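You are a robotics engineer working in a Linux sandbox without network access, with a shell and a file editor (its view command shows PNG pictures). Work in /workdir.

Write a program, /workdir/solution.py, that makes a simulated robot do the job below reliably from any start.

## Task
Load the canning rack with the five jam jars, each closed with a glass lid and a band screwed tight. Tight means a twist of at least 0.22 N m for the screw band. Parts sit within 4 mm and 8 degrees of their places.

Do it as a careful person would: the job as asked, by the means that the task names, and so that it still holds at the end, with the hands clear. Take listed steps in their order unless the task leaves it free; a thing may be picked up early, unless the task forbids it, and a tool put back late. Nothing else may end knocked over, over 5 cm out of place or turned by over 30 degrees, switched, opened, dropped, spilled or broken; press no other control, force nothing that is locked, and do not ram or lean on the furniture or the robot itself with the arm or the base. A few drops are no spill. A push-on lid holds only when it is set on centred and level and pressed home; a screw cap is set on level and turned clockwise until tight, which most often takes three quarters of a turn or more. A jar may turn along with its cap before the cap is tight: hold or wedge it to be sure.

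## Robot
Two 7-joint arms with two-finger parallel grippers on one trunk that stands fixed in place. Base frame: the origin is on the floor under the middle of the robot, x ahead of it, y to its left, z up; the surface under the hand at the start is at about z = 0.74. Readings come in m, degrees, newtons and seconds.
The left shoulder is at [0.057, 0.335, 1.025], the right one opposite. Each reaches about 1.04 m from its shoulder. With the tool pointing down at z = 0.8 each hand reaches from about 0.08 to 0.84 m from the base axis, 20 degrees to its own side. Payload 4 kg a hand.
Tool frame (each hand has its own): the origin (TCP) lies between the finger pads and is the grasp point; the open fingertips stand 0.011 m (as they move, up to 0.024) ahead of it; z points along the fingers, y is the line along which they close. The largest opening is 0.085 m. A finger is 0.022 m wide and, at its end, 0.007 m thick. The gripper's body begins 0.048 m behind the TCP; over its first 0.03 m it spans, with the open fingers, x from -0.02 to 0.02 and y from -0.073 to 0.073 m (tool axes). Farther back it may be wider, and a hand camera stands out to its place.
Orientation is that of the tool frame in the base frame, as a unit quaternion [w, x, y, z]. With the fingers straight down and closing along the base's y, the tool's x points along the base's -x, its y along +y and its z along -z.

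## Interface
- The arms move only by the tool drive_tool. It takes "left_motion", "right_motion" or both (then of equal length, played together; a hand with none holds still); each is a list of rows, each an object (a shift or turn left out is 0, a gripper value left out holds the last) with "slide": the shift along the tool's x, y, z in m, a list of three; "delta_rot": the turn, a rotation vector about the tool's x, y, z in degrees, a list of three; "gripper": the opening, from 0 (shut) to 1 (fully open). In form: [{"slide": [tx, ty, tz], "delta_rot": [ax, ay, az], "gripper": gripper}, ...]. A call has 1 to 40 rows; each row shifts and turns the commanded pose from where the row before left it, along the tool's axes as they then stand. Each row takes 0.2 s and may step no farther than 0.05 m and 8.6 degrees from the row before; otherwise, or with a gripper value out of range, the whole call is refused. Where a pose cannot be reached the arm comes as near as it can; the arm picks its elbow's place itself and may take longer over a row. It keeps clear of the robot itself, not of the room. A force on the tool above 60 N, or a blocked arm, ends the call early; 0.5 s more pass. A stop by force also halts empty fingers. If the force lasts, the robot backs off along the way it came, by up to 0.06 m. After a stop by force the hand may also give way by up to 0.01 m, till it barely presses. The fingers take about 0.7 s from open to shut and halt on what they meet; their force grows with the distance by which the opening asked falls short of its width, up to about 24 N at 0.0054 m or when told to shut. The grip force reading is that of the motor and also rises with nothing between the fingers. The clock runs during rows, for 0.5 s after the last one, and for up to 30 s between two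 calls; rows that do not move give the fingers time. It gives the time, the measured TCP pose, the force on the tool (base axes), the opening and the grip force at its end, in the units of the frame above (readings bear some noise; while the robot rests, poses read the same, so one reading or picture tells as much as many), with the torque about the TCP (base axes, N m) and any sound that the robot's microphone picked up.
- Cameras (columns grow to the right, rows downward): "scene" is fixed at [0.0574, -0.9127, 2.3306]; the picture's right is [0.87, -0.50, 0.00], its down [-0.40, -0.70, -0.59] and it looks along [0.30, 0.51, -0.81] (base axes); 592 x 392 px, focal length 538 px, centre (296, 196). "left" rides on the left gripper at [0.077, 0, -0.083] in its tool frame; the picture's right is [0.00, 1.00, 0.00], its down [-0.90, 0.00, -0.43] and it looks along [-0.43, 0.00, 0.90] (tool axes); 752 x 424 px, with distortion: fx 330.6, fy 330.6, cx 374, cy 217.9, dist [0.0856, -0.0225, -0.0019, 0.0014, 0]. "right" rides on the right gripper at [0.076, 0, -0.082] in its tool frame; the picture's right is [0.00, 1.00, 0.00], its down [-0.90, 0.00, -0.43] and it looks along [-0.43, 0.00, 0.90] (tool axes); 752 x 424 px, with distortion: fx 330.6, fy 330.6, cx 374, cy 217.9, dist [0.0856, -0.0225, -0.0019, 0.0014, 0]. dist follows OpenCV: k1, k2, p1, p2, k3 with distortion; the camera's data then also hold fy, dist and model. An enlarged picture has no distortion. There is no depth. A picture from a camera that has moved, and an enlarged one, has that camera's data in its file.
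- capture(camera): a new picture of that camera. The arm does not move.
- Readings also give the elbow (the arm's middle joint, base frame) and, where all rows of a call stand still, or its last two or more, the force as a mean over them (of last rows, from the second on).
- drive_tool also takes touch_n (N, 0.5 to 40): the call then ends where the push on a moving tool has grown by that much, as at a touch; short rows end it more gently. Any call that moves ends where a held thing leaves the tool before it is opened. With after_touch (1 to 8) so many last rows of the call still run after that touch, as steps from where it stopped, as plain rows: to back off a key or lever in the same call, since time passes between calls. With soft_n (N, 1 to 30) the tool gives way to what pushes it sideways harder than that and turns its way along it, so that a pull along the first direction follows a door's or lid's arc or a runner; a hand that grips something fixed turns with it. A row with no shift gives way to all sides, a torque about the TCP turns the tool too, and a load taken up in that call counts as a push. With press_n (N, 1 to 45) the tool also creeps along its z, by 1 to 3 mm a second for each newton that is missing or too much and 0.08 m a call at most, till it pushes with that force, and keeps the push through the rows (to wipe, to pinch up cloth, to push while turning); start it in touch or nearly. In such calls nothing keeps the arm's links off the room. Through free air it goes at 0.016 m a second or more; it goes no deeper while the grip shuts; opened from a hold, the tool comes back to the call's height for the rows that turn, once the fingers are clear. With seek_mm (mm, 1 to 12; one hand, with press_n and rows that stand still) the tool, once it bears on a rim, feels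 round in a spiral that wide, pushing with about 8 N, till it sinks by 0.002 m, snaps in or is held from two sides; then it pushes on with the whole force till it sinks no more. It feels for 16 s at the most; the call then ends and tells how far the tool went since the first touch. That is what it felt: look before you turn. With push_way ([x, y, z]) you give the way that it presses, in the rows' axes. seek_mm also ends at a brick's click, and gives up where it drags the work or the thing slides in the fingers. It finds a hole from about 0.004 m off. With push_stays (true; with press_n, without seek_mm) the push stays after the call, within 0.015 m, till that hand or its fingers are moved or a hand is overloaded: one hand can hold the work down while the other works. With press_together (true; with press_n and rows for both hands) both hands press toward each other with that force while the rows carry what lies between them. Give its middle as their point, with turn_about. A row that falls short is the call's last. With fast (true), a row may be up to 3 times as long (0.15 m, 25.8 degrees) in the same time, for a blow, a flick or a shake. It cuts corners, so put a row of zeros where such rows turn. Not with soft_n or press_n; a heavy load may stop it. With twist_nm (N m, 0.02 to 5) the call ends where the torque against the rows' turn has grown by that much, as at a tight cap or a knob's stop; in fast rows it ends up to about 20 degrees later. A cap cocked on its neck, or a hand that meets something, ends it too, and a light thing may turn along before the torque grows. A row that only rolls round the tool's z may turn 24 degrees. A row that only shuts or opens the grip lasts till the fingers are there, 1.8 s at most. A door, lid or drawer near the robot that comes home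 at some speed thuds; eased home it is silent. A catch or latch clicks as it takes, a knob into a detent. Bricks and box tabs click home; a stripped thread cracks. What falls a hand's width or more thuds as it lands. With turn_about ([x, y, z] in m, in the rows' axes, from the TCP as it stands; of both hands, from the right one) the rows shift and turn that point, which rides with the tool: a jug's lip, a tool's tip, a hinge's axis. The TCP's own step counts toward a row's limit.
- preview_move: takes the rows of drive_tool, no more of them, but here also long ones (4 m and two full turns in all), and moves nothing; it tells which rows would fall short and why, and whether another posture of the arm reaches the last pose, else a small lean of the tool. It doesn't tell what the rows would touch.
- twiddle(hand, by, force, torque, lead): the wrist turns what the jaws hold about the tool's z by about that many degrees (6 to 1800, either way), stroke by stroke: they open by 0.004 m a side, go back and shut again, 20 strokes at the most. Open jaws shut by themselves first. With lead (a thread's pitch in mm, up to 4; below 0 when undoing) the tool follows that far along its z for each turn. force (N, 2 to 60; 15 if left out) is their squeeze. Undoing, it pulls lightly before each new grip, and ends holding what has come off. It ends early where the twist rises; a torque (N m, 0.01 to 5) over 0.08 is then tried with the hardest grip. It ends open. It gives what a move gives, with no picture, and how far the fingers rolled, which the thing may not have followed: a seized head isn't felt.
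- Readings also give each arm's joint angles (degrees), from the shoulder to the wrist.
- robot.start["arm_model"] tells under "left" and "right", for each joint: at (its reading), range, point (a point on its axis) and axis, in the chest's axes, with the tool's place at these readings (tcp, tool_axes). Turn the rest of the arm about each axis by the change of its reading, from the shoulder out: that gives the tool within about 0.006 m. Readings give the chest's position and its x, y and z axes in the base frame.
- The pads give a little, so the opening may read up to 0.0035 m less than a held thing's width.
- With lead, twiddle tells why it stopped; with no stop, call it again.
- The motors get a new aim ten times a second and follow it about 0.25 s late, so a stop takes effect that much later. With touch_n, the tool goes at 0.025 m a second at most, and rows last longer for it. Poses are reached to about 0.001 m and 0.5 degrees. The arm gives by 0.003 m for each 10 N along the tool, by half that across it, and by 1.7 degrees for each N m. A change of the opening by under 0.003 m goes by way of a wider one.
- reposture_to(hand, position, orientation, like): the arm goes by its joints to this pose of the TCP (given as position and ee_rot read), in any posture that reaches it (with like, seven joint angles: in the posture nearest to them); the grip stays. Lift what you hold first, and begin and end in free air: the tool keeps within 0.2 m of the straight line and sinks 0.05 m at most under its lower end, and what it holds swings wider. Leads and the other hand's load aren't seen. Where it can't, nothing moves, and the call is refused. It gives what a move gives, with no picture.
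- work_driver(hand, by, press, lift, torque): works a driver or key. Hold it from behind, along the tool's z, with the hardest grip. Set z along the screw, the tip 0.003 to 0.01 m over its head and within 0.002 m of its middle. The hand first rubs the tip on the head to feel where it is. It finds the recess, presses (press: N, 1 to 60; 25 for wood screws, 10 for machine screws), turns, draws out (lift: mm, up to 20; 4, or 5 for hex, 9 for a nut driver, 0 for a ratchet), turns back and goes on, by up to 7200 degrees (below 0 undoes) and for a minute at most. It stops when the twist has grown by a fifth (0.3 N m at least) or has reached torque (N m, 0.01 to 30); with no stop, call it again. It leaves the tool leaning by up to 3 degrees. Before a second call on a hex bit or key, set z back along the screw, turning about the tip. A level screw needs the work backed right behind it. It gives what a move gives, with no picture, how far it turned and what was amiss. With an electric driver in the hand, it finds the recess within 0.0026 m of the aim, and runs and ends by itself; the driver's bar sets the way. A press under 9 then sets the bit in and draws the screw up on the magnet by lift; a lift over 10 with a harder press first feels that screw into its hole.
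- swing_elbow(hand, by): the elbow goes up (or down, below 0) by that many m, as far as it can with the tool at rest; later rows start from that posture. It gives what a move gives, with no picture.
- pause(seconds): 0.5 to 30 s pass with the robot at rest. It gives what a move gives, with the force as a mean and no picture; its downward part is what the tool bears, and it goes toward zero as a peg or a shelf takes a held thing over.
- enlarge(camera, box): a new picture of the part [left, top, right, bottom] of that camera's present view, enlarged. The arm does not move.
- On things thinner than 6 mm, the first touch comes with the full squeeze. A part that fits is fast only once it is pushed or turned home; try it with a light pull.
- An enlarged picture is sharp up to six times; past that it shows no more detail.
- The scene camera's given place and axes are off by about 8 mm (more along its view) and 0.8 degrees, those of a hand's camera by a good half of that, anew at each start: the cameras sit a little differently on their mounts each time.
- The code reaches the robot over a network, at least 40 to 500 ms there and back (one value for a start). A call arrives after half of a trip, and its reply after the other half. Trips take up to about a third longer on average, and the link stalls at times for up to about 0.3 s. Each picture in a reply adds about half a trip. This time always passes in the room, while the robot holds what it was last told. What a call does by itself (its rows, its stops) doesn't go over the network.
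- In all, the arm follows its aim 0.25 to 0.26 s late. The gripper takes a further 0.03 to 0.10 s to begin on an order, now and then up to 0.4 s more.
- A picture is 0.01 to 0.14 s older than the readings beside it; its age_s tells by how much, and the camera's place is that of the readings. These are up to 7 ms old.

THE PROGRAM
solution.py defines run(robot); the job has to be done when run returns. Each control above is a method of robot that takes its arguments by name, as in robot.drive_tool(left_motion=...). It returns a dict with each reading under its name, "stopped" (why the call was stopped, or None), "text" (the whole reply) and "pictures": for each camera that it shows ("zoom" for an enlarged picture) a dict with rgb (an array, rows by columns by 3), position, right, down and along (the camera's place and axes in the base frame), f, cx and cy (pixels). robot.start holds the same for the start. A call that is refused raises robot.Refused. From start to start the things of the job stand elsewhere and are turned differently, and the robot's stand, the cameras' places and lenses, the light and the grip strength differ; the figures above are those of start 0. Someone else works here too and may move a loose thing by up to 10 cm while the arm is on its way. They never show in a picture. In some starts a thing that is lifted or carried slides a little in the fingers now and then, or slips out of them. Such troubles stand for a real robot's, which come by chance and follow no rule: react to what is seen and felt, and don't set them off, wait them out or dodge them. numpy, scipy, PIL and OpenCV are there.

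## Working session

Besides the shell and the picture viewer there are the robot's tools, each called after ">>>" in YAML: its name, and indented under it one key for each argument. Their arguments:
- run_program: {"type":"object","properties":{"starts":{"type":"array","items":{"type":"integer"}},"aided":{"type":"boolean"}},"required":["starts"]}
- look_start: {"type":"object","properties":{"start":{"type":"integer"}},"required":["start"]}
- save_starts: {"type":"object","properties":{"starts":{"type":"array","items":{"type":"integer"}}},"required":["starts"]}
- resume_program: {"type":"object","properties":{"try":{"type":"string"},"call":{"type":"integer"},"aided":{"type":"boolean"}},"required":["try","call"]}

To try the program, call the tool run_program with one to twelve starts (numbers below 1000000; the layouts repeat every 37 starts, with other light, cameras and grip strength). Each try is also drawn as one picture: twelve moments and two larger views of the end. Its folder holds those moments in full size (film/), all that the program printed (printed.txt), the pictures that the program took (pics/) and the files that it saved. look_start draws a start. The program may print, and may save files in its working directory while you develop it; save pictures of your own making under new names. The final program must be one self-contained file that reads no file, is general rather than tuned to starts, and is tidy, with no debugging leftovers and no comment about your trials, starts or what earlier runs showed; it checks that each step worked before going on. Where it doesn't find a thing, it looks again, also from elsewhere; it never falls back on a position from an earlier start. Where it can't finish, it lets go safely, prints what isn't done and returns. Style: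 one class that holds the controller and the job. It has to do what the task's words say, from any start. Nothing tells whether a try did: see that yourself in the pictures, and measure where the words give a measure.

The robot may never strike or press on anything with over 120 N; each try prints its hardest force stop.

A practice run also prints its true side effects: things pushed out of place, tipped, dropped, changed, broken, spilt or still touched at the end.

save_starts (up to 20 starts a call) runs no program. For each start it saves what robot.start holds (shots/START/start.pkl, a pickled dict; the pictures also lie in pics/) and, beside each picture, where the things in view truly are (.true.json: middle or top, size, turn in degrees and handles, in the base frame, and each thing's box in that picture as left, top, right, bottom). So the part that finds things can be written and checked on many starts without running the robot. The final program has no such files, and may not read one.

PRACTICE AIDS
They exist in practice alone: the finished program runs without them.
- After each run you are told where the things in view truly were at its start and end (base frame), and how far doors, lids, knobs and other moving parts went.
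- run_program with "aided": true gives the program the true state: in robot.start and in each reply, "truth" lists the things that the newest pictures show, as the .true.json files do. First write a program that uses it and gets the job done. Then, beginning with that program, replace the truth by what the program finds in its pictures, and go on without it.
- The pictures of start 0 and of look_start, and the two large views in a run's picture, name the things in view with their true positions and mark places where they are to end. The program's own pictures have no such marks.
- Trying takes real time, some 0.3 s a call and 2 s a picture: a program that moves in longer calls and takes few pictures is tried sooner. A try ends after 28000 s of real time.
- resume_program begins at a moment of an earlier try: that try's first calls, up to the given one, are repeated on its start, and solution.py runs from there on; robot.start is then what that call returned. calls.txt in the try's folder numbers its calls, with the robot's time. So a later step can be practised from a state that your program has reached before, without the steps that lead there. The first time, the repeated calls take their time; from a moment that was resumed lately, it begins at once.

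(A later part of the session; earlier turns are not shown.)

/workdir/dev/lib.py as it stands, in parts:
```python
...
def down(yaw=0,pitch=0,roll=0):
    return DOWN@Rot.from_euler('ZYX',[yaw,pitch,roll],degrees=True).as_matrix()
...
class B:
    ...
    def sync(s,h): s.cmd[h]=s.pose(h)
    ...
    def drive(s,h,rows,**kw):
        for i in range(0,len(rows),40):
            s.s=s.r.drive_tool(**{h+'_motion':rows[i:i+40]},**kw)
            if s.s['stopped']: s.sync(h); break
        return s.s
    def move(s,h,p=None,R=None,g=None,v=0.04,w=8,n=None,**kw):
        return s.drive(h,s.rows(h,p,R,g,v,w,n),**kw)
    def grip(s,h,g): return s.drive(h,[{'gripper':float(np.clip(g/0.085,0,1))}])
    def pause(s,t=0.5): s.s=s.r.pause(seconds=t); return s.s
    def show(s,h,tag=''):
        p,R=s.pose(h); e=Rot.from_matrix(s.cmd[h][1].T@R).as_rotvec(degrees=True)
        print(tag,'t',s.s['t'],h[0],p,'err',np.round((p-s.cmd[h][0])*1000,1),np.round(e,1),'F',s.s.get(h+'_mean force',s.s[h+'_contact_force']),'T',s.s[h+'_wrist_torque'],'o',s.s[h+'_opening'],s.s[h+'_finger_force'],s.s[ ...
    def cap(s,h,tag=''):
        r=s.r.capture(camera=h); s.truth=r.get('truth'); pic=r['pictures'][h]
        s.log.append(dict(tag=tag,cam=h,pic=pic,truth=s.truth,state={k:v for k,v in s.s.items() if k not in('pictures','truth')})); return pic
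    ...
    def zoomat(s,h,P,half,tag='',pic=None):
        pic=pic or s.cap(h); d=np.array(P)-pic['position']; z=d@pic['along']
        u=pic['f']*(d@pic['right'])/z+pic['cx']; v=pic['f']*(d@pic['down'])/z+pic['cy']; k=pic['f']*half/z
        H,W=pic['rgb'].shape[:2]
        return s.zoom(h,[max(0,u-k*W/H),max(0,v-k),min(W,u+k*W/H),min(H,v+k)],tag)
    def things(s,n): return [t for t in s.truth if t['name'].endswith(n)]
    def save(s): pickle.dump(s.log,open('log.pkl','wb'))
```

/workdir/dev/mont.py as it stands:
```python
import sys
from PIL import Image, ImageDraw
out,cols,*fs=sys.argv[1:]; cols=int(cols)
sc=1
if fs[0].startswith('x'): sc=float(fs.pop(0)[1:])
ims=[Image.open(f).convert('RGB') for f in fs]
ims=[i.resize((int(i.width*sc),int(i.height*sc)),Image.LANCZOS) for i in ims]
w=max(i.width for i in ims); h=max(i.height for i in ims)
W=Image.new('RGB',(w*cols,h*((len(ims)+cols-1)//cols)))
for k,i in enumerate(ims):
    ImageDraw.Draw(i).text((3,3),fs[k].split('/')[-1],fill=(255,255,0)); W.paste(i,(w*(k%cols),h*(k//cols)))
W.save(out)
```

View /workdir/tmp/a.png

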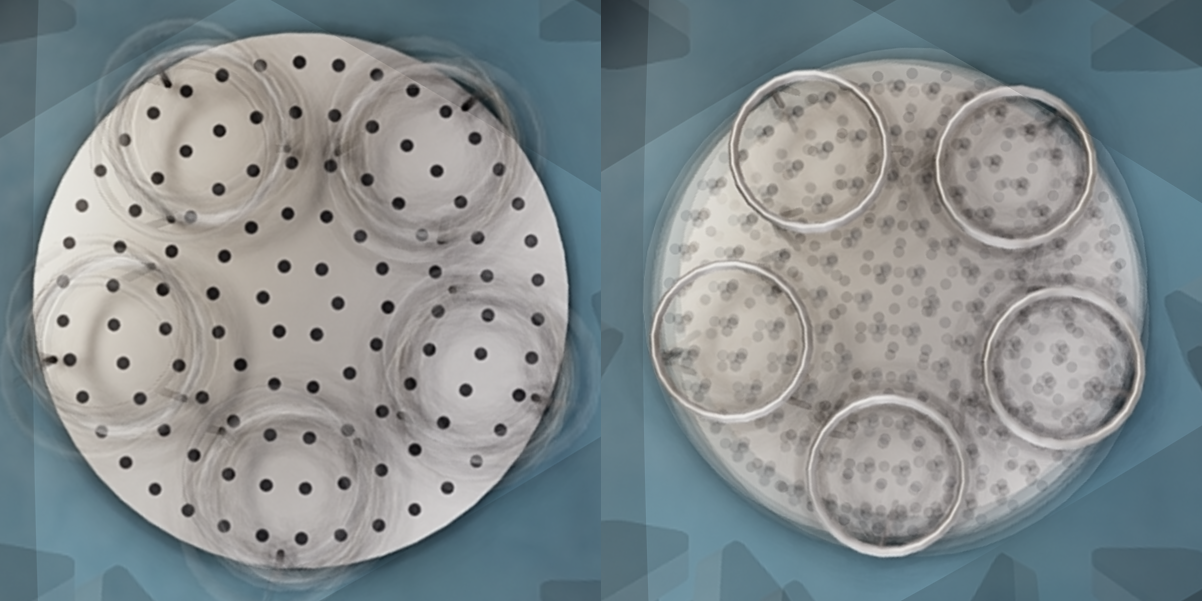

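```bash
cd /workdir; cat > dev/e2.py <<'E'
def near(b,n,p):
    return min(b.things(n),key=lambda t:np.linalg.norm(np.array(t['centre'][:2])-p[:2]))
def run(robot):
    b=B(robot)
    rack=np.array([0.437,0.05]); a=np.radians(-104+90+72); S=rack+0.07*np.array([np.cos(a),np.sin(a)]); print(S)
    h='left'
    b.move('right',[0.45,-0.3,0.95],down())
    J=np.array([0.491,0.446])
    b.move(h,[*J,0.9],down()); b.cap(h,'overjar'); b.move(h,[*J,0.797],v=0.02); b.show(h); b.grip(h,0); b.show(h,'grip')
    b.move(h,[*J,0.9]); b.pause(1); b.show(h,'lift'); b.cap(h,'heldjar'); print(near(b,'jar',J))
    b.move(h,[*S,0.9]); b.move(h,[*S,0.84]); b.move(h,[*S,0.795],v=0.004,touch_n=5); b.show(h,'down'); b.pause(); b.show(h)
    b.grip(h,0.075); b.show(h); b.move(h,[*S,0.92]); b.cap(h,'placed'); print(near(b,'jar',S))
    # side camera
    R=down(90,-62)
    b.move(h,[S[0],0.3,0.95],down(90)); b.move(h,[S[0],0.3,0.95],R,g=0.085); b.show(h,'side')
    print(R)
    b.move(h,[S[0],0.26,0.85]); b.show(h,'side'); print(b.s['left_joint angles'])
    pic=b.cap(h,'side'); b.zoomat(h,[*S,0.79],0.055,pic=pic)
    h='right'
    L=np.array([0.38,-0.282])
    b.move(h,[*L,0.83],g=0.07); b.cap(h,'overlid'); b.move(h,[*L,0.78]); b.move(h,[*L,0.74],v=0.003,touch_n=4); b.show(h,'table touch')
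    b.move(h,[*L,0.764]); b.grip(h,0); b.show(h,'grip')
    b.move(h,[*L,0.87]); b.pause(1); b.show(h,'lift'); b.cap(h,'heldlid'); print(near(b,'lid',L))
    b.move(h,[*S,0.865]); b.zoomat('left',[*S,0.84],0.05,pic=pic); b.cap(h,'lidoverjar')
    b.move(h,[*S,0.82],v=0.003,touch_n=4); b.show(h,'down'); b.pause(); b.show(h); b.zoomat('left',[*S,0.83],0.05,pic=pic)
    b.grip(h,0.07); b.move(h,[*S,0.9]); b.cap(h,'lidon'); print(near(b,'lid',S)); b.zoomat('left',[*S,0.81],0.04,pic=pic)
    L=np.array([0.515,-0.169])
    b.move(h,[*L,0.9],g=0.08); b.move(h,[*L,0.83]); b.cap(h,'overband')
    b.move(h,[*L,0.764],v=0.02); b.grip(h,0); b.show(h,'grip')
    b.move(h,[*L,0.87]); b.pause(1); b.show(h,'lift'); b.cap(h,'heldband'); print(near(b,'band',L))
    b.move(h,[*S,0.87]); b.zoomat('left',[*S,0.84],0.05,pic=pic); b.cap(h,'bandoverjar')
    b.move(h,[*S,0.82],v=0.003,touch_n=4); b.show(h,'down'); b.pause(); b.show(h); b.zoomat('left',[*S,0.83],0.05,pic=pic);print(near(b,'band',S))
    b.pause()
    for i in range(10):
        b.move(h,R=b.cmd[h][1]@Rot.from_euler('z',30,degrees=True).as_matrix(),press_n=8,twist_nm=0.4); b.show(h,'turn'); b.sync(h)
        b.truth=b.s['truth']; print([ (t['centre'],t['yaw'],t['tilt']) for t in (near(b,n,S) for n in('band','lid','jar','rack'))])
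    b.zoomat('left',[*S,0.83],0.05,pic=pic);print(near(b,'band',S))
    b.pause()
    b.save()
E
cat dev/lib.py dev/e2.py > solution.py
```

```text
(no output)
```

>>> run_program:
  starts: [0]
  aided: true

```text
start 0: the program ran to its end; ended at 85 s after 66 calls; force stops 0; side effects: canner band2 is still touched; picture: runs/005_start0/film.png
truly, at the start (base frame, m): canning rack middle [0.437, 0.05, 0.757], turned -104.0 degrees; apricot jam jar middle [0.667, 0.141, 0.783], turned 120.0 degrees; glass jar lid middle [0.38, -0.282, 0.748], turned 46.0 degrees; apricot jam jar middle [0.681, 0.377, 0.783], turned 141.0 degrees; glass jar lid middle [0.738, -0.443, 0.748], turned -114.0 degrees; apricot jam jar middle [0.719, 0.233, 0.783], turned -25.0 degrees; glass jar lid middle [0.719, -0.092, 0.748], turned -15.0 degrees; apricot jam jar middle [0.491, 0.446, 0.783], turned -135.0 degrees; glass jar lid middle [0.766, 0.092, 0.748], turned 118.0 degrees; apricot jam jar middle [0.787, 0.466, 0.783], turned 48.0 degrees; glass jar lid middle [0.65, -0.209, 0.748], turned 145.0 degrees; screw band middle [0.459, -0.403, 0.752], turned 54.0 degrees; screw band middle [0.515, -0.169, 0.752], turned -64.0 degrees; screw band middle [0.474, -0.318, 0.752], turned 178.0 degrees; screw band middle [0.852, -0.292, 0.752], turned -150.0 degrees; screw band middle [0.689, -0.329, 0.752], turned 146.0 degrees
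truly, at the end (base frame, m): canning rack middle [0.437, 0.051, 0.757], turned -104.0 degrees; apricot jam jar middle [0.667, 0.141, 0.783], turned 120.0 degrees; glass jar lid middle [0.475, 0.11, 0.832], turned 36.0 degrees; apricot jam jar middle [0.681, 0.377, 0.783], turned 141.0 degrees; glass jar lid middle [0.738, -0.443, 0.748], turned -114.0 degrees; apricot jam jar middle [0.719, 0.233, 0.783], turned -25.0 degrees; glass jar lid middle [0.719, -0.092, 0.748], turned -15.0 degrees; apricot jam jar middle [0.475, 0.11, 0.788], turned -144.0 degrees; glass jar lid middle [0.766, 0.092, 0.748], turned 118.0 degrees; apricot jam jar middle [0.787, 0.466, 0.783], turned 48.0 degrees; glass jar lid middle [0.65, -0.209, 0.748], turned 145.0 degrees; screw band middle [0.459, -0.403, 0.752], turned 54.0 degrees; screw band middle [0.475, 0.11, 0.833], turned -3.0 degrees; screw band middle [0.474, -0.318, 0.752], turned 178.0 degrees; screw band middle [0.852, -0.292, 0.752], turned -150.0 degrees; screw band middle [0.689, -0.329, 0.752], turned 146.0 degrees
.   0.2] F [-0.4, 0.7, 7.0] T [-0.11, 0.13, 0.01] o 0.0565 23.6  
[([0.475, 0.109, 0.836], -124.0, 0), ([0.475, 0.11, 0.832], 43.0, 0), ([0.475, 0.109, 0.788], -137.0, 0), ([0.437, 0.05, 0.757], -104.0, 0)]
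turn t 72.5 r [0.4748 0.1096 0.8481] err [ 0.3  0.  -0.4] [-0.1  0.2 -0.2] F [-0.3, 0.8, 7.6] T [-0.07, 0.1, 0.02] o 0.0565 23.3  
[([0.475, 0.109, 0.836], -154.0, 0), ([0.475, 0.11, 0.832], 42.0, 0), ([0.475, 0.109, 0.788], -137.0, 0), ([0.437, 0.05, 0.757], -104.0, 0)]
turn t 74.0 r [0.475  0.1097 0.8479] err [ 0.2  0.1 -0.2] [-0.1 -0.   0.3] F [0.7, -0.7, 6.6] T [-0.05, 0.07, 0.05] o 0.0565 23.9  
[([0.475, 0.109, 0.835], 176.0, 0), ([0.475, 0.11, 0.832], 42.0, 0), ([0.475, 0.109, 0.788], -138.0, 0), ([0.437, 0.05, 0.757], -104.0, 0)]
turn t 75.5 r [0.4751 0.11   0.8474] err [ 0.1  0.3 -0.5] [-0.2 -0.  -0. ] F [0.3, 0.0, 6.6] T [0.0, 0.07, 0.0] o 0.0565 23.4  
[([0.475, 0.11, 0.835], 146.0, 0), ([0.475, 0.11, 0.832], 41.0, 0), ([0.475, 0.11, 0.788], -139.0, 0), ([0.437, 0.051, 0.757], -104.0, 0)]
turn t 77.0 r [0.4752 0.1099 0.8472] err [ 0.1 -0.1 -0.2] [0. 0. 0.] F [0.4, 0.2, 7.1] T [-0.03, 0.03, 0.0] o 0.0565 23.8  
[([0.475, 0.11, 0.834], 116.0, 0), ([0.475, 0.11, 0.832], 40.0, 0), ([0.475, 0.11, 0.788], -140.0, 0), ([0.437, 0.051, 0.757], -104.0, 0)]
turn t 78.5 r [0.4753 0.1095 0.8469] err [ 0.1 -0.4 -0.3] [ 0.  -0.1  0. ] F [1.8, -0.1, 7.2] T [-0.13, 0.09, -0.01] o 0.0565 23.5  
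[([0.475, 0.11, 0.834], 86.0, 0), ([0.475, 0.11, 0.832], 37.0, 0), ([0.475, 0.11, 0.788], -143.0, 0), ([0.437, 0.051, 0.757], -104.0, 0)]
turn t 80.0 r [0.4751 0.1094 0.8464] err [-0.2 -0.1 -0.5] [-0.1 -0.  -0. ] F [0.4, 0.4, 8.4] T [-0.2, 0.12, 0.03] o 0.0565 23.7  
[([0.475, 0.11, 0.834], 56.0, 0), ([0.475, 0.11, 0.832], 37.0, 0), ([0.475, 0.11, 0.788], -143.0, 0), ([0.437, 0.051, 0.757], -104.0, 0)]
turn t 81.5 r [0.475  0.1094 0.846 ] err [-0.1  0.  -0.4] [ 0.  -0.1  0.2] F [-0.1, -0.8, 8.5] T [-0.04, 0.13, 0.05] o 0.0565 24.0  
[([0.475, 0.11, 0.833], 26.0, 0), ([0.475, 0.11, 0.832], 37.0, 0), ([0.475, 0.11, 0.788], -143.0, 0), ([0.437, 0.051, 0.757], -104.0, 0)]
turn t 83.0 r [0.4749 0.1096 0.8456] err [-0.1  0.2 -0.4] [ 0.   0.1 -0.4] F [-2.2, -0.7, 7.9] T [0.09, 0.0, 0.03] o 0.0565 24.0  
[([0.475, 0.11, 0.833], -3.0, 0), ([0.475, 0.11, 0.832], 36.0, 0), ([0.475, 0.11, 0.788], -144.0, 0), ([0.437, 0.051, 0.757], -104.0, 0)]
{'name': 'screw band', 'centre': [0.475, 0.11, 0.833], 'size': [0.056, 0.056, 0.024], 'yaw': -3.0, 'tilt': 0, 'foot_top_z': [0.821, 0.845]}
```

```bash
cd /workdir; d=$(ls -d runs/* | tail -1); head -40 $d/printed.txt; ls $d/pics/*.png | xargs -n1 basename | tr '\n' ' '
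```

```text
[0.4741 0.1094]
 t 6.1 l [0.4908 0.4458 0.7966] err [-0.2 -0.2 -0.4] [ 0.  -0.1  0. ] F [-0.1, -0.3, -0.6] T [-0.03, 0.02, 0.0] o 0.0851 0.0  
grip t 7.9 l [0.4907 0.4462 0.7969] err [-0.3  0.2 -0.1] [ 0.  -0.1  0. ] F [0.08, 0.17, 0.38] T [-0.02, 0.01, -0.02] o 0.0547 24.0  
lift t 10.9 l [0.49   0.4463 0.8998] err [-1.   0.3 -0.2] [-0.1 -0.1  0. ] F [0.08, 0.14, -3.23] T [0.0, 0.02, -0.01] o 0.0547 24.3  
{'name': 'apricot jam jar', 'centre': [0.49, 0.446, 0.886], 'size': [0.054, 0.054, 0.086], 'yaw': -135.0, 'tilt': 0, 'foot_top_z': [0.843, 0.929]}
down t 17.9 l [0.4734 0.1098 0.8019] err [0. 0. 0.] [0. 0. 0.] F [-0.1, 0.2, -3.1] T [0.02, -0.02, -0.03] o 0.0547 23.9 stopped in row 12 (left hand): the force on the tool changed by as much as was asked; the commanded pose now lies on the row's line, as far along as the tool got ["stopped in row 12 (left hand): the force on the tool changed by as much as was asked; the commanded pose now lies on the row's line, as far along as the tool got"]
 t 19.1 l [0.4734 0.1096 0.8019] err [ 0.  -0.2  0. ] [0. 0. 0.] F [0.07, 0.26, -2.95] T [0.03, 0.0, 0.02] o 0.0547 24.0  
 t 20.4 l [0.4735 0.1096 0.802 ] err [ 0.1 -0.2  0.1] [0. 0. 0.] F [0.05, -0.13, -0.53] T [0.02, -0.04, 0.0] o 0.0745 0.0  
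{'name': 'apricot jam jar', 'centre': [0.474, 0.109, 0.788], 'size': [0.054, 0.054, 0.086], 'yaw': -135.0, 'tilt': 0, 'foot_top_z': [0.745, 0.831]}
side t 26.3 l [0.4729 0.265  0.9446] err [ -1.2 -35.   -5.4] [-11.3  42.3 -13.2] F [0.2, 0.3, 0.5] T [0.02, 0.02, 0.0] o 0.0851 0.0  ['left hand out of reach, approached as far as the arm can: row 3 (row 3: joint 6, 7 at its end (1 is at the shoulder); short by 0.001 m and 4.0 degrees)']
[[-0.      1.      0.    ]
 [ 0.4695  0.     -0.8829]
 [-0.8829  0.     -0.4695]]
side t 27.2 l [0.4691 0.2708 0.9223] err [-5.  10.8 72.3] [-11.3  42.5 -13.2] F [0.1, 0.2, 0.8] T [-0.01, -0.02, -0.01] o 0.0851 0.0  ['left hand out of reach, approached as far as the arm can: row 1 (row 1: joint 6, 7 at its end (1 is at the shoulder); short by 0.013 m and 0.0 degrees)']
[-34.1, 96.1, -136.9, 109.8, 79.8, 116.8, 175.8]
table touch t 33.6 r [ 0.3788 -0.2823  0.7562] err [0. 0. 0.] [0. 0. 0.] F [-0.2, -0.1, 1.0] T [0.02, 0.0, -0.02] o 0.0704 0.3 stopped in row 10 (right hand): the force on the tool changed by as much as was asked; the commanded pose now lies on the row's line, as far along as the tool got ["stopped in row 10 (right hand): the force on the tool changed by as much as was asked; the commanded pose now lies on the row's line, as far along as the tool got"]
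grip t 36.5 r [ 0.3797 -0.2815  0.7644] err [-0.3  0.5  0.4] [0.  0.  0.1] F [-0.06, -0.09, 0.2] T [-0.02, 0.02, 0.0] o 0.0463 24.3  
lift t 39.5 r [ 0.3807 -0.2811  0.8696] err [ 0.7  0.9 -0.4] [0.  0.  0.1] F [-0.02, 0.13, -0.42] T [0.01, -0.03, -0.01] o 0.0463 23.8  
{'name': 'glass jar lid', 'centre': [0.381, -0.281, 0.853], 'size': [0.046, 0.046, 0.016], 'yaw': 46.0, 'tilt': 0, 'foot_top_z': [0.845, 0.861]}
down t 45.3 r [0.4749 0.1105 0.8522] err [0. 0. 0.] [0. 0. 0.] F [-0.3, 0.4, 0.9] T [-0.03, 0.02, 0.02] o 0.0463 23.8 stopped in row 7 (right hand): the force on the tool changed by as much as was asked; the commanded pose now lies on the row's line, as far along as the tool got ["stopped in row 7 (right hand): the force on the tool changed by as much as was asked; the commanded pose now lies on the row's line, as far along as the tool got"]
 t 46.4 r [0.4749 0.1105 0.8522] err [0. 0. 0.] [0. 0. 0.] F [-0.3, 0.02, -0.09] T [-0.02, 0.0, 0.01] o 0.0463 23.9  
{'name': 'glass jar lid', 'centre': [0.474, 0.11, 0.832], 'size': [0.046, 0.046, 0.016], 'yaw': 45.0, 'tilt': 0, 'foot_top_z': [0.824, 0.84]}
grip t 56.5 r [ 0.5144 -0.1697  0.7648] err [-0.6 -0.7  0.8] [ 0.   0.  -0.1] F [-0.16, -0.03, 0.38] T [-0.03, -0.02, -0.03] o 0.0565 23.6  
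lift t 59.4 r [ 0.5143 -0.1704  0.8706] err [-0.7 -1.4  0.6] [ 0.   0.  -0.1] F [-0.15, 0.1, -0.21] T [0.01, 0.03, -0.04] o 0.0565 23.7  
{'name': 'screw band', 'centre': [0.515, -0.17, 0.858], 'size': [0.056, 0.056, 0.024], 'yaw': -64.0, 'tilt': 0, 'foot_top_z': [0.846, 0.87]}
down t 65.3 r [0.4739 0.1092 0.8494] err [0. 0. 0.] [0. 0. 0.] F [0.5, 0.5, 0.3] T [0.02, -0.02, -0.01] o 0.0565 23.8 stopped in row 10 (right hand): the force on the tool changed by as much as was asked; the commanded pose now lies on the row's line, as far along as the tool got ["stopped in row 10 (right hand): the force on the tool changed by as much as was asked; the commanded pose now lies on the row's line, as far along as the tool got"]
 t 66.5 r [0.4738 0.1092 0.8494] err [-0.1  0.   0. ] [0. 0. 0.] F [0.31, 0.52, 0.24] T [-0.02, -0.04, 0.01] o 0.0565 23.9  
{'name': 'screw band', 'centre': [0.474, 0.109, 0.837], 'size': [0.056, 0.056, 0.024], 'yaw': -64.0, 'tilt': 0, 'foot_top_z': [0.825, 0.849]}
turn t 69.5 r [0.4743 0.1096 0.849 ] err [ 0.4  0.4 -0.4] [-0.1  0.  -0.2] F [-0.5, -1.6, 7.3] T [-0.16, 0.1, 0.03] o 0.0565 24.1  
[([0.475, 0.109, 0.836], -94.0, 0), ([0.475, 0.11, 0.832], 43.0, 0), ([0.475, 0.109, 0.788], -137.0, 0), ([0.437, 0.05, 0.757], -104.0, 0)]
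turn t 71.0 r [0.4745 0.1096 0.8485] err [ 0.2  0.  -0.5] [-0.  -0.   0.2] F [-0.4, 0.7, 7.0] T [-0.11, 0.13, 0.01] o 0.0565 23.6  
[([0.475, 0.109, 0.836], -124.0, 0), ([0.475, 0.11, 0.832], 43.0, 0), ([0.475, 0.109, 0.788], -137.0, 0), ([0.437, 0.05, 0.757], -104.0, 0)]
turn t 72.5 r [0.4748 0.1096 0.8481] err [ 0.3  0.  -0.4] [-0.1  0.2 -0.2] F [-0.3, 0.8, 7.6] T [-0.07, 0.1, 0.02] o 0.0565 23.3  
[([0.475, 0.109, 0.836], -154.0, 0), ([0.475, 0.11, 0.832], 42.0, 0), ([0.475, 0.109, 0.788], -137.0, 0), ([0.437, 0.05, 0.757], -104.0, 0)]
turn t 74.0 r [0.475  0.1097 0.8479] err [ 0.2  0.1 -0.2] [-0.1 -0.   0.3] F [0.7, -0.7, 6.6] T [-0.05, 0.07, 0.05] o 0.0565 23.9  
[([0.475, 0.109, 0.835], 176.0, 0), ([0.475, 0.11, 0.832], 42.0, 0), ([0.475, 0.109, 0.788], -138.0, 0), ([0.437, 0.05, 0.757], -104.0, 0)]
turn t 75.5 r [0.4751 0.11   0.8474] err [ 0.1  0.3 -0.5] [-0.2 -0.  -0. ] F [0.3, 0.0, 6.6] T [0.0, 0.07, 0.0] o 0.0565 23.4  
[([0.475, 0.11, 0.835], 146.0, 0), ([0.475, 0.11, 0.832], 41.0, 0), ([0.475, 0.11, 0.788], -139.0, 0), ([0.437, 0.051, 0.757], -104.0, 0)]
turn t 77.0 r [0.4752 0.1099 0.8472] err [ 0.1 -0.1 -0.2] [0. 0. 0.] F [0.4, 0.2, 7.1] T [-0.03, 0.03, 0.0] o 0.0565 23.8  
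[([0.475, 0.11, 0.834], 116.0, 0), ([0.475, 0.11, 0.832], 40.0, 0), ([0.475, 0.11, 0.788], -140.0, 0), ([0.437, 0.051, 0.757], -104.0, 0)]
000_left.png 000_right.png 000_scene.png 003_left.png 009_left.png 018_left.png 023_left.png 024_zoom.png 026_right.png 035_right.png 038_zoom.png 039_right.png 042_zoom.png 046_right.png 047_zoom.png 051_right.png 057_right.png 059_zoom.png 060_right.png 064_zoom.png 079_zoom.png 
```

```bash
cd /workdir; sed -i "s/s.s\['stopped'\] or '',\[l for l/[l[:150] for l/" dev/lib.py; cat > dev/e3.py <<'E'
def near(b,n,p):
    return min(b.things(n),key=lambda t:np.linalg.norm(np.array(t['centre'][:2])-p[:2]))
def run(robot):
    b=B(robot); h='right'; S=np.array([0.475,0.11])
    Z=lambda a:Rot.from_euler('z',a,degrees=True).as_matrix()
    b.grip(h,0.066); b.move(h,[*S,0.844],R=b.cmd[h][1]@Z(-150)); b.move(h,R=b.cmd[h][1]@Z(-150)); b.grip(h,0); b.show(h)
    for i,f in enumerate([8]*10+[15]*3+[25]*3+[35]*3):
        b.move(h,R=b.cmd[h][1]@Z(15),press_n=f,twist_nm=0.6,n=4); b.show(h,'turn%d'%f); b.sync(h)
        b.truth=b.s['truth']; print([ (t['centre'],t['yaw'],t['tilt']) for t in (near(b,n,S) for n in('band','lid','jar','rack'))])
    b.pause()
    b.grip(h,0.07); b.move(h,[*S,0.95])
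    b.save()
    print(' '*1500)
E
cat dev/lib.py dev/e3.py > solution.py; tail -3 runs/005_start0/calls.txt; cd runs/005_start0/pics; python3 ../../../dev/mont.py /workdir/tmp/a.png 3 x0.8 003_left.png 009_left.png 018_left.png 026_right.png 035_right.png  039_right.png 046_right.png 051_right.png 057_right.png 060_right.png 038_zoom.png 079_zoom.png
```

```text
64 83.0 s drive_tool
65 83.2 s enlarge
66 84.4 s pause
```

>>> resume_program:
  try: "005_start0"
  call: 66
  aided: true

```text
start 0: the program ran to its end; ended at 131 s after 26 calls; force stops 0; side effects: none; picture: runs/006_start0/film.png
truly, at the start (base frame, m): canning rack middle [0.437, 0.05, 0.757], turned -104.0 degrees; apricot jam jar middle [0.667, 0.141, 0.783], turned 120.0 degrees; glass jar lid middle [0.38, -0.282, 0.748], turned 46.0 degrees; apricot jam jar middle [0.681, 0.377, 0.783], turned 141.0 degrees; glass jar lid middle [0.738, -0.443, 0.748], turned -114.0 degrees; apricot jam jar middle [0.719, 0.233, 0.783], turned -25.0 degrees; glass jar lid middle [0.719, -0.092, 0.748], turned -15.0 degrees; apricot jam jar middle [0.491, 0.446, 0.783], turned -135.0 degrees; glass jar lid middle [0.766, 0.092, 0.748], turned 118.0 degrees; apricot jam jar middle [0.787, 0.466, 0.783], turned 48.0 degrees; glass jar lid middle [0.65, -0.209, 0.748], turned 145.0 degrees; screw band middle [0.459, -0.403, 0.752], turned 54.0 degrees; screw band middle [0.515, -0.169, 0.752], turned -64.0 degrees; screw band middle [0.474, -0.318, 0.752], turned 178.0 degrees; screw band middle [0.852, -0.292, 0.752], turned -150.0 degrees; screw band middle [0.689, -0.329, 0.752], turned 146.0 degrees
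truly, at the end (base frame, m): canning rack middle [0.438, 0.051, 0.757], turned -104.0 degrees; apricot jam jar middle [0.667, 0.141, 0.783], turned 120.0 degrees; glass jar lid middle [0.476, 0.111, 0.832], turned -74.0 degrees; apricot jam jar middle [0.681, 0.377, 0.783], turned 141.0 degrees; glass jar lid middle [0.738, -0.443, 0.748], turned -114.0 degrees; apricot jam jar middle [0.719, 0.233, 0.783], turned -25.0 degrees; glass jar lid middle [0.719, -0.092, 0.748], turned -15.0 degrees; apricot jam jar middle [0.476, 0.112, 0.788], turned 107.0 degrees; glass jar lid middle [0.766, 0.092, 0.748], turned 118.0 degrees; apricot jam jar middle [0.787, 0.466, 0.783], turned 48.0 degrees; glass jar lid middle [0.65, -0.209, 0.748], turned 145.0 degrees; screw band middle [0.459, -0.403, 0.752], turned 54.0 degrees; screw band middle [0.476, 0.112, 0.831], turned 81.0 degrees; screw band middle [0.474, -0.318, 0.752], turned 178.0 degrees; screw band middle [0.852, -0.292, 0.752], turned -150.0 degrees; screw band middle [0.689, -0.329, 0.752], turned 146.0 degrees
.08, 0.0, 0.18] o 0.0562 23.6 
[([0.475, 0.112, 0.831], 126.0, 0), ([0.476, 0.112, 0.832], -29.0, 0), ([0.475, 0.112, 0.788], 151.0, 0), ([0.437, 0.051, 0.757], -104.0, 0)]
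turn35 t 122.0 r [0.4762 0.1116 0.8113] err [ 0.7  0.  -0.1] [-0.  -0.1 -0. ] F [-7.2, -6.9, 35.1] T [-0.02, 0.17, 0.31] o 0.0562 23.3 
[([0.476, 0.112, 0.831], 111.0, 0), ([0.476, 0.112, 0.832], -43.0, 0), ([0.476, 0.112, 0.788], 137.0, 0), ([0.437, 0.051, 0.757], -104.0, 0)]
turn35 t 123.5 r [0.4759 0.1118 0.8111] err [-0.3  0.2 -0.2] [ 0.1 -0.2  0.2] F [-6.8, -5.4, 34.3] T [-0.02, 0.17, 0.25] o 0.0566 23.4 
[([0.476, 0.112, 0.831], 96.0, 0), ([0.476, 0.112, 0.832], -58.0, 0), ([0.476, 0.112, 0.788], 122.0, 0), ([0.437, 0.051, 0.757], -104.0, 0)]
turn35 t 125.0 r [0.4762 0.1119 0.8111] err [0.3 0.1 0. ] [ 0.  0. -0.] F [-7.9, -5.7, 35.0] T [0.15, -0.17, 0.28] o 0.0566 23.4 
[([0.476, 0.112, 0.831], 81.0, 0), ([0.476, 0.112, 0.832], -73.0, 0), ([0.476, 0.112, 0.788], 107.0, 0), ([0.438, 0.051, 0.757], -104.0, 0)]
```

```bash
cd /workdir; d=$(ls -d runs/* | tail -1); head -40 $d/printed.txt
```

```text
 t 96.5 r [0.4737 0.1092 0.8381] err [-1.3 -0.8 -5.9] [-0.1  0.1  0.6] F [0.02, 0.09, 0.23] T [-0.01, 0.02, 0.0] o 0.0563 23.5 
turn8 t 98.0 r [0.4744 0.1102 0.8381] err [-0.6  0.2 -5.9] [ 0.  -0.1  0.2] F [-1.2, -0.7, 6.7] T [-0.09, 0.12, 0.0] o 0.0563 23.6 
[([0.476, 0.11, 0.833], -18.0, 0), ([0.476, 0.11, 0.832], 35.0, 0), ([0.476, 0.11, 0.788], -145.0, 0), ([0.437, 0.051, 0.757], -104.0, 0)]
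turn8 t 99.5 r [0.4748 0.1105 0.8379] err [ 0.4  0.3 -0.2] [-0.1  0.1 -0. ] F [-0.4, -0.3, 7.1] T [-0.13, 0.06, 0.06] o 0.0563 22.7 
[([0.476, 0.11, 0.833], -33.0, 0), ([0.476, 0.11, 0.832], 34.0, 0), ([0.476, 0.11, 0.788], -146.0, 0), ([0.437, 0.051, 0.757], -104.0, 0)]
turn8 t 101.0 r [0.4749 0.1106 0.8374] err [ 0.1  0.1 -0.5] [-0.  -0.1  0. ] F [0.1, 0.8, 7.8] T [0.03, 0.02, 0.02] o 0.0563 23.6 
[([0.476, 0.11, 0.832], -48.0, 0), ([0.476, 0.11, 0.832], 34.0, 0), ([0.476, 0.109, 0.788], -146.0, 0), ([0.437, 0.051, 0.757], -104.0, 0)]
turn8 t 102.5 r [0.4752 0.1103 0.8372] err [ 0.3 -0.3 -0.2] [-0.1  0.   0.2] F [1.6, 0.0, 6.9] T [-0.13, 0.09, 0.04] o 0.0563 24.1 
[([0.476, 0.109, 0.832], -63.0, 0), ([0.476, 0.109, 0.832], 33.0, 0), ([0.476, 0.109, 0.788], -147.0, 0), ([0.437, 0.051, 0.757], -104.0, 0)]
turn8 t 104.0 r [0.4756 0.1104 0.837 ] err [ 0.4  0.1 -0.2] [ 0.1 -0.1 -0.2] F [1.5, 0.2, 7.6] T [-0.09, -0.07, 0.05] o 0.0563 23.6 
[([0.476, 0.109, 0.832], -78.0, 0), ([0.476, 0.109, 0.832], 32.0, 0), ([0.476, 0.109, 0.788], -148.0, 0), ([0.437, 0.051, 0.757], -104.0, 0)]
turn8 t 105.5 r [0.4757 0.1103 0.8368] err [ 0.1 -0.1 -0.2] [-0.1  0.   0.1] F [1.7, -1.2, 7.9] T [-0.14, 0.12, 0.03] o 0.0563 23.5 
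[([0.476, 0.109, 0.832], -93.0, 0), ([0.476, 0.109, 0.832], 32.0, 0), ([0.476, 0.109, 0.788], -148.0, 0), ([0.437, 0.051, 0.757], -104.0, 0)]
turn8 t 107.0 r [0.4755 0.1102 0.8365] err [-0.2 -0.1 -0.3] [0.1 0.  0.1] F [0.9, -0.9, 7.7] T [0.01, 0.07, 0.01] o 0.0563 23.7 
[([0.475, 0.109, 0.832], -108.0, 0), ([0.475, 0.109, 0.832], 31.0, 0), ([0.475, 0.108, 0.788], -149.0, 0), ([0.437, 0.051, 0.757], -104.0, 0)]
turn8 t 108.5 r [0.4758 0.1099 0.8362] err [ 0.3 -0.3 -0.3] [0.2 0.1 0.1] F [2.0, 0.1, 7.0] T [0.02, -0.08, 0.03] o 0.0563 23.5 
[([0.475, 0.108, 0.832], -123.0, 0), ([0.475, 0.109, 0.832], 31.0, 0), ([0.475, 0.108, 0.788], -149.0, 0), ([0.437, 0.051, 0.757], -104.0, 0)]
turn8 t 110.0 r [0.4758 0.1098 0.836 ] err [ 0.  -0.1 -0.2] [-0.2  0.1 -0. ] F [1.8, -1.3, 8.1] T [0.06, 0.04, 0.05] o 0.0563 23.4 
[([0.475, 0.109, 0.831], -138.0, 0), ([0.475, 0.109, 0.832], 30.0, 0), ([0.475, 0.109, 0.788], -150.0, 0), ([0.437, 0.051, 0.757], -104.0, 0)]
turn8 t 111.5 r [0.4759 0.1099 0.8357] err [ 0.1  0.1 -0.3] [-0.1 -0.  -0.2] F [1.4, 0.2, 7.9] T [0.01, 0.0, 0.04] o 0.0563 23.3 
[([0.475, 0.109, 0.831], -153.0, 0), ([0.475, 0.109, 0.832], 29.0, 0), ([0.475, 0.109, 0.788], -151.0, 0), ([0.437, 0.051, 0.757], -104.0, 0)]
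turn15 t 113.0 r [0.4761 0.1094 0.8351] err [ 0.2 -0.5 -0.6] [ 0.3  0.  -0. ] F [0.5, -3.0, 13.2] T [-0.12, -0.02, 0.03] o 0.0562 24.0 
[([0.475, 0.109, 0.831], -168.0, 0), ([0.475, 0.109, 0.832], 29.0, 0), ([0.475, 0.109, 0.788], -151.0, 0), ([0.437, 0.051, 0.757], -104.0, 0)]
turn15 t 114.5 r [0.4767 0.1107 0.8346] err [ 0.6  1.3 -0.5] [-0.1  0.   0.1] F [0.8, -1.2, 13.6] T [-0.16, -0.05, 0.11] o 0.0562 24.0 
[([0.475, 0.111, 0.831], 177.0, 0), ([0.475, 0.111, 0.832], 20.0, 0), ([0.475, 0.111, 0.788], -160.0, 0), ([0.437, 0.051, 0.757], -104.0, 0)]
turn15 t 116.0 r [0.4769 0.1113 0.8339] err [ 0.2  0.6 -0.7] [-0.   0.2 -0.2] F [1.5, -1.2, 15.3] T [-0.08, 0.03, 0.1] o 0.0562 23.8 
[([0.475, 0.111, 0.831], 162.0, 0), ([0.476, 0.112, 0.832], 5.0, 0), ([0.475, 0.111, 0.788], -175.0, 0), ([0.437, 0.051, 0.757], -104.0, 0)]
turn25 t 117.5 r [0.4767 0.1105 0.8197] err [ -0.2  -0.8 -14.2] [-0.  -0.2  0.3] F [0.3, -1.4, 12.8] T [-0.05, 0.05, 0.07] o 0.0562 23.1 
[([0.476, 0.111, 0.831], 150.0, 0), ([0.476, 0.111, 0.832], -7.0, 0), ([0.476, 0.111, 0.788], 173.0, 0), ([0.437, 0.051, 0.757], -104.0, 0)]
turn25 t 119.0 r [0.476  0.1115 0.8119] err [-0.7  1.  -7.8] [ 0.2 -0.1 -0.6] F [-2.1, -3.0, 21.5] T [-0.1, 0.12, 0.16] o 0.0562 22.9 
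[([0.476, 0.112, 0.831], 140.0, 0), ([0.476, 0.112, 0.832], -16.0, 0), ([0.476, 0.112, 0.788], 164.0, 0), ([0.437, 0.051, 0.757], -104.0, 0)]
turn25 t 120.5 r [0.4755 0.1116 0.8114] err [-0.5  0.1 -0.5] [ 0.2  0.1 -0.1] F [-6.1, -4.4, 25.6] T [0.08, 0.0, 0.18] o 0.0562 23.6 
[([0.475, 0.112, 0.831], 126.0, 0), ([0.476, 0.112, 0.832], -29.0, 0), ([0.475, 0.112, 0.788], 151.0, 0), ([0.437, 0.051, 0.757], -104.0, 0)]
turn35 t 122.0 r [0.4762 0.1116 0.8113] err [ 0.7  0.  -0.1] [-0.  -0.1 -0. ] F [-7.2, -6.9, 35.1] T [-0.02, 0.17, 0.31] o 0.0562 23.3 
[([0.476, 0.112, 0.831], 111.0, 0), ([0.476, 0.112, 0.832], -43.0, 0), ([0.476, 0.112, 0.788], 137.0, 0), ([0.437, 0.051, 0.757], -104.0, 0)]
turn35 t 123.5 r [0.4759 0.1118 0.8111] err [-0.3  0.2 -0.2] [ 0.1 -0.2  0.2] F [-6.8, -5.4, 34.3] T [-0.02, 0.17, 0.25] o 0.0566 23.4 
[([0.476, 0.112, 0.831], 96.0, 0), ([0.476, 0.112, 0.832], -58.0, 0), ([0.476, 0.112, 0.788], 122.0, 0), ([0.437, 0.051, 0.757], -104.0, 0)]
turn35 t 125.0 r [0.4762 0.1119 0.8111] err [0.3 0.1 0. ] [ 0.  0. -0.] F [-7.9, -5.7, 35.0] T [0.15, -0.17, 0.28] o 0.0566 23.4 
[([0.476, 0.112, 0.831], 81.0, 0), ([0.476, 0.112, 0.832], -73.0, 0), ([0.476, 0.112, 0.788], 107.0, 0), ([0.438, 0.051, 0.757], -104.0, 0)]
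                                                                                                                                                                                                                                                                                                                                                                                                                                                                                                                                                                                                                                                                                                                                                                                                                                                                                                                                                                                                                                                                                                                                                                                                                                                                                                                                                                                                                                                                                                                                                            
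```

View /workdir/tmp/a.png

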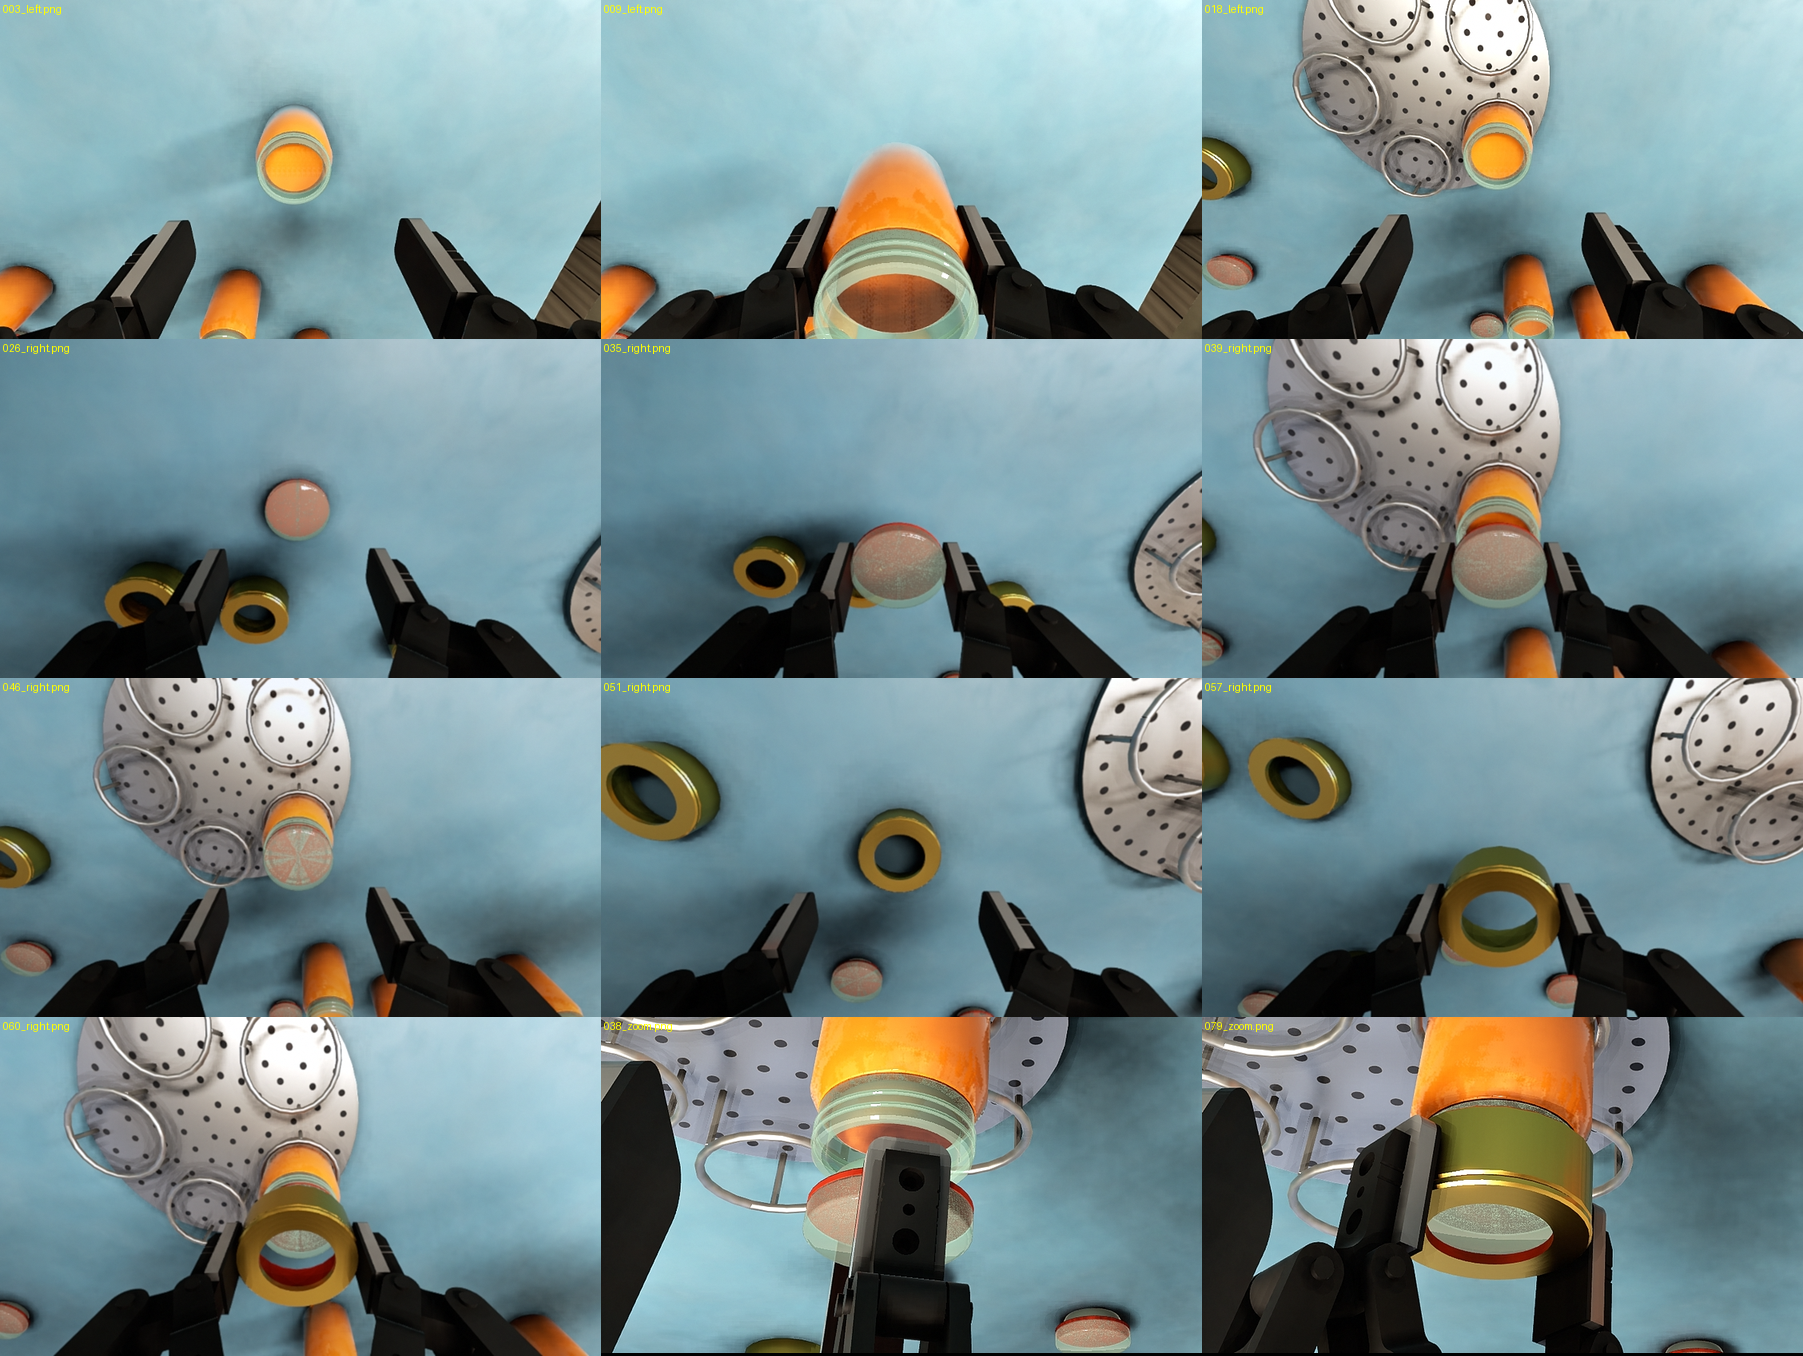

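```bash
cd /workdir; sed -n '66,84p' runs/006_start0/calls.txt | tr '\n' ';'; cat >> dev/lib.py <<'E'
def near(b,n,p):
    return min(b.things(n),key=lambda t:np.linalg.norm(np.array(t['centre'][:2])-p[:2]))
Z=lambda a:Rot.from_euler('z',a,degrees=True).as_matrix()
E
cat > dev/e4.py <<'E'
def run(robot):
    b=B(robot); h='right'; S=np.array([0.475,0.109])
    b.grip(h,0.066); b.move(h,[*S,0.872],R=b.cmd[h][1]@Z(-150)); b.grip(h,0.040); b.show(h)
    b.move(h,[*S,0.85],v=0.003,touch_n=4); b.show(h,'touch'); b.cap(h)
    for f in (10,20,30,38,45):
        T=[];A=[];F=[]
        b.drive(h,[{}]*5,press_n=f)
        for i in range(5):
            b.move(h,R=b.cmd[h][1]@Z(7.2),press_n=f,n=3); b.sync(h); T.append(b.s[h+'_wrist_torque'][2]); F.append(b.s[h+'_contact_force'][2])
            b.truth=b.s['truth']; A.append((near(b,'band',S)['yaw']-near(b,'jar',S)['yaw']+180)%360-180)
        b.show(h,'turn%d'%f); print(T,A,F,[ (t['centre'],t['yaw'],t['tilt']) for t in (near(b,n,S) for n in('band','jar','rack'))])
    b.pause(); b.show(h); b.cap(h); b.zoomat('left',[*S,0.84],0.05)
    b.move(h,[*S,0.95])
    b.save()
    print('\n'*1500)
E
cat dev/lib.py dev/e4.py > solution.py
```

```text
66 84.4 s pause;67 85.9 s drive_tool;68 90.4 s drive_tool;69 94.9 s drive_tool;70 96.5 s drive_tool;71 98.0 s drive_tool;72 99.5 s drive_tool;73 101.0 s drive_tool;74 102.5 s drive_tool;75 104.0 s drive_tool;76 105.5 s drive_tool;77 107.0 s drive_tool;78 108.5 s drive_tool;79 110.0 s drive_tool;80 111.5 s drive_tool;81 113.0 s drive_tool;82 114.5 s drive_tool;83 116.0 s drive_tool;84 117.5 s drive_tool;
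```

>>> resume_program:
  try: "006_start0"
  call: 80
  aided: true

```text
start 0: the program ran to its end; ended at 167 s after 40 calls; force stops 0; side effects: canner band2 is still touched; picture: runs/007_start0/film.png
truly, at the start (base frame, m): canning rack middle [0.437, 0.05, 0.757], turned -104.0 degrees; apricot jam jar middle [0.667, 0.141, 0.783], turned 120.0 degrees; glass jar lid middle [0.38, -0.282, 0.748], turned 46.0 degrees; apricot jam jar middle [0.681, 0.377, 0.783], turned 141.0 degrees; glass jar lid middle [0.738, -0.443, 0.748], turned -114.0 degrees; apricot jam jar middle [0.719, 0.233, 0.783], turned -25.0 degrees; glass jar lid middle [0.719, -0.092, 0.748], turned -15.0 degrees; apricot jam jar middle [0.491, 0.446, 0.783], turned -135.0 degrees; glass jar lid middle [0.766, 0.092, 0.748], turned 118.0 degrees; apricot jam jar middle [0.787, 0.466, 0.783], turned 48.0 degrees; glass jar lid middle [0.65, -0.209, 0.748], turned 145.0 degrees; screw band middle [0.459, -0.403, 0.752], turned 54.0 degrees; screw band middle [0.515, -0.169, 0.752], turned -64.0 degrees; screw band middle [0.474, -0.318, 0.752], turned 178.0 degrees; screw band middle [0.852, -0.292, 0.752], turned -150.0 degrees; screw band middle [0.689, -0.329, 0.752], turned 146.0 degrees
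truly, at the end (base frame, m): canning rack middle [0.438, 0.052, 0.757], turned -105.0 degrees; apricot jam jar middle [0.667, 0.141, 0.783], turned 120.0 degrees; glass jar lid middle [0.475, 0.11, 0.832], turned -119.0 degrees; apricot jam jar middle [0.681, 0.377, 0.783], turned 141.0 degrees; glass jar lid middle [0.738, -0.443, 0.748], turned -114.0 degrees; apricot jam jar middle [0.719, 0.233, 0.783], turned -25.0 degrees; glass jar lid middle [0.719, -0.092, 0.748], turned -15.0 degrees; apricot jam jar middle [0.475, 0.111, 0.788], turned 62.0 degrees; glass jar lid middle [0.766, 0.092, 0.748], turned 118.0 degrees; apricot jam jar middle [0.787, 0.466, 0.783], turned 48.0 degrees; glass jar lid middle [0.65, -0.209, 0.748], turned 145.0 degrees; screw band middle [0.459, -0.403, 0.752], turned 54.0 degrees; screw band middle [0.475, 0.111, 0.831], turned 34.0 degrees; screw band middle [0.474, -0.318, 0.752], turned 178.0 degrees; screw band middle [0.852, -0.292, 0.752], turned -150.0 degrees; screw band middle [0.689, -0.329, 0.752], turned 146.0 degrees
0425 7.7 
[0.22, 0.19, 0.06, 0.14, 0.18] [-26.0, -26.0, -26.0, -27.0, -27.0] [30.4, 30.5, 29.4, 29.5, 30.2] [([0.476, 0.112, 0.831], 104.0, 0), ([0.476, 0.112, 0.788], 131.0, 0), ([0.438, 0.051, 0.757], -104.0, 0)]
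turn38 t 155.0 r [0.4761 0.1125 0.8636] err [0. 0. 0.] [0. 0. 0.] F [-3.9, -3.3, 36.5] T [-0.2, 0.24, 0.23] o 0.0441 11.2 
[0.23, 0.2, 0.23, 0.21, 0.23] [-27.0, -27.0, -27.0, -27.0, -27.0] [38.8, 38.6, 36.9, 37.7, 36.5] [([0.477, 0.112, 0.831], 69.0, 0), ([0.476, 0.112, 0.788], 96.0, 0), ([0.438, 0.052, 0.757], -105.0, 0)]
turn45 t 163.7 r [0.4769 0.1126 0.8624] err [0. 0. 0.] [0. 0. 0.] F [-6.7, -6.3, 44.6] T [-0.27, 0.34, 0.27] o 0.0485 16.8 
[0.29, 0.23, 0.36, 0.3, 0.27] [-28.0, -27.0, -27.0, -28.0, -28.0] [44.9, 45.3, 45.9, 44.2, 44.6] [([0.477, 0.113, 0.831], 35.0, 0), ([0.477, 0.113, 0.788], 63.0, 0), ([0.438, 0.052, 0.757], -105.0, 0)]
 t 164.9 r [0.477  0.1126 0.8623] err [ 0.1  0.  -0.1] [-0.   0.   0.1] F [-6.35, -6.09, 45.27] T [-0.27, 0.27, 0.14] o 0.0485 17.0
```

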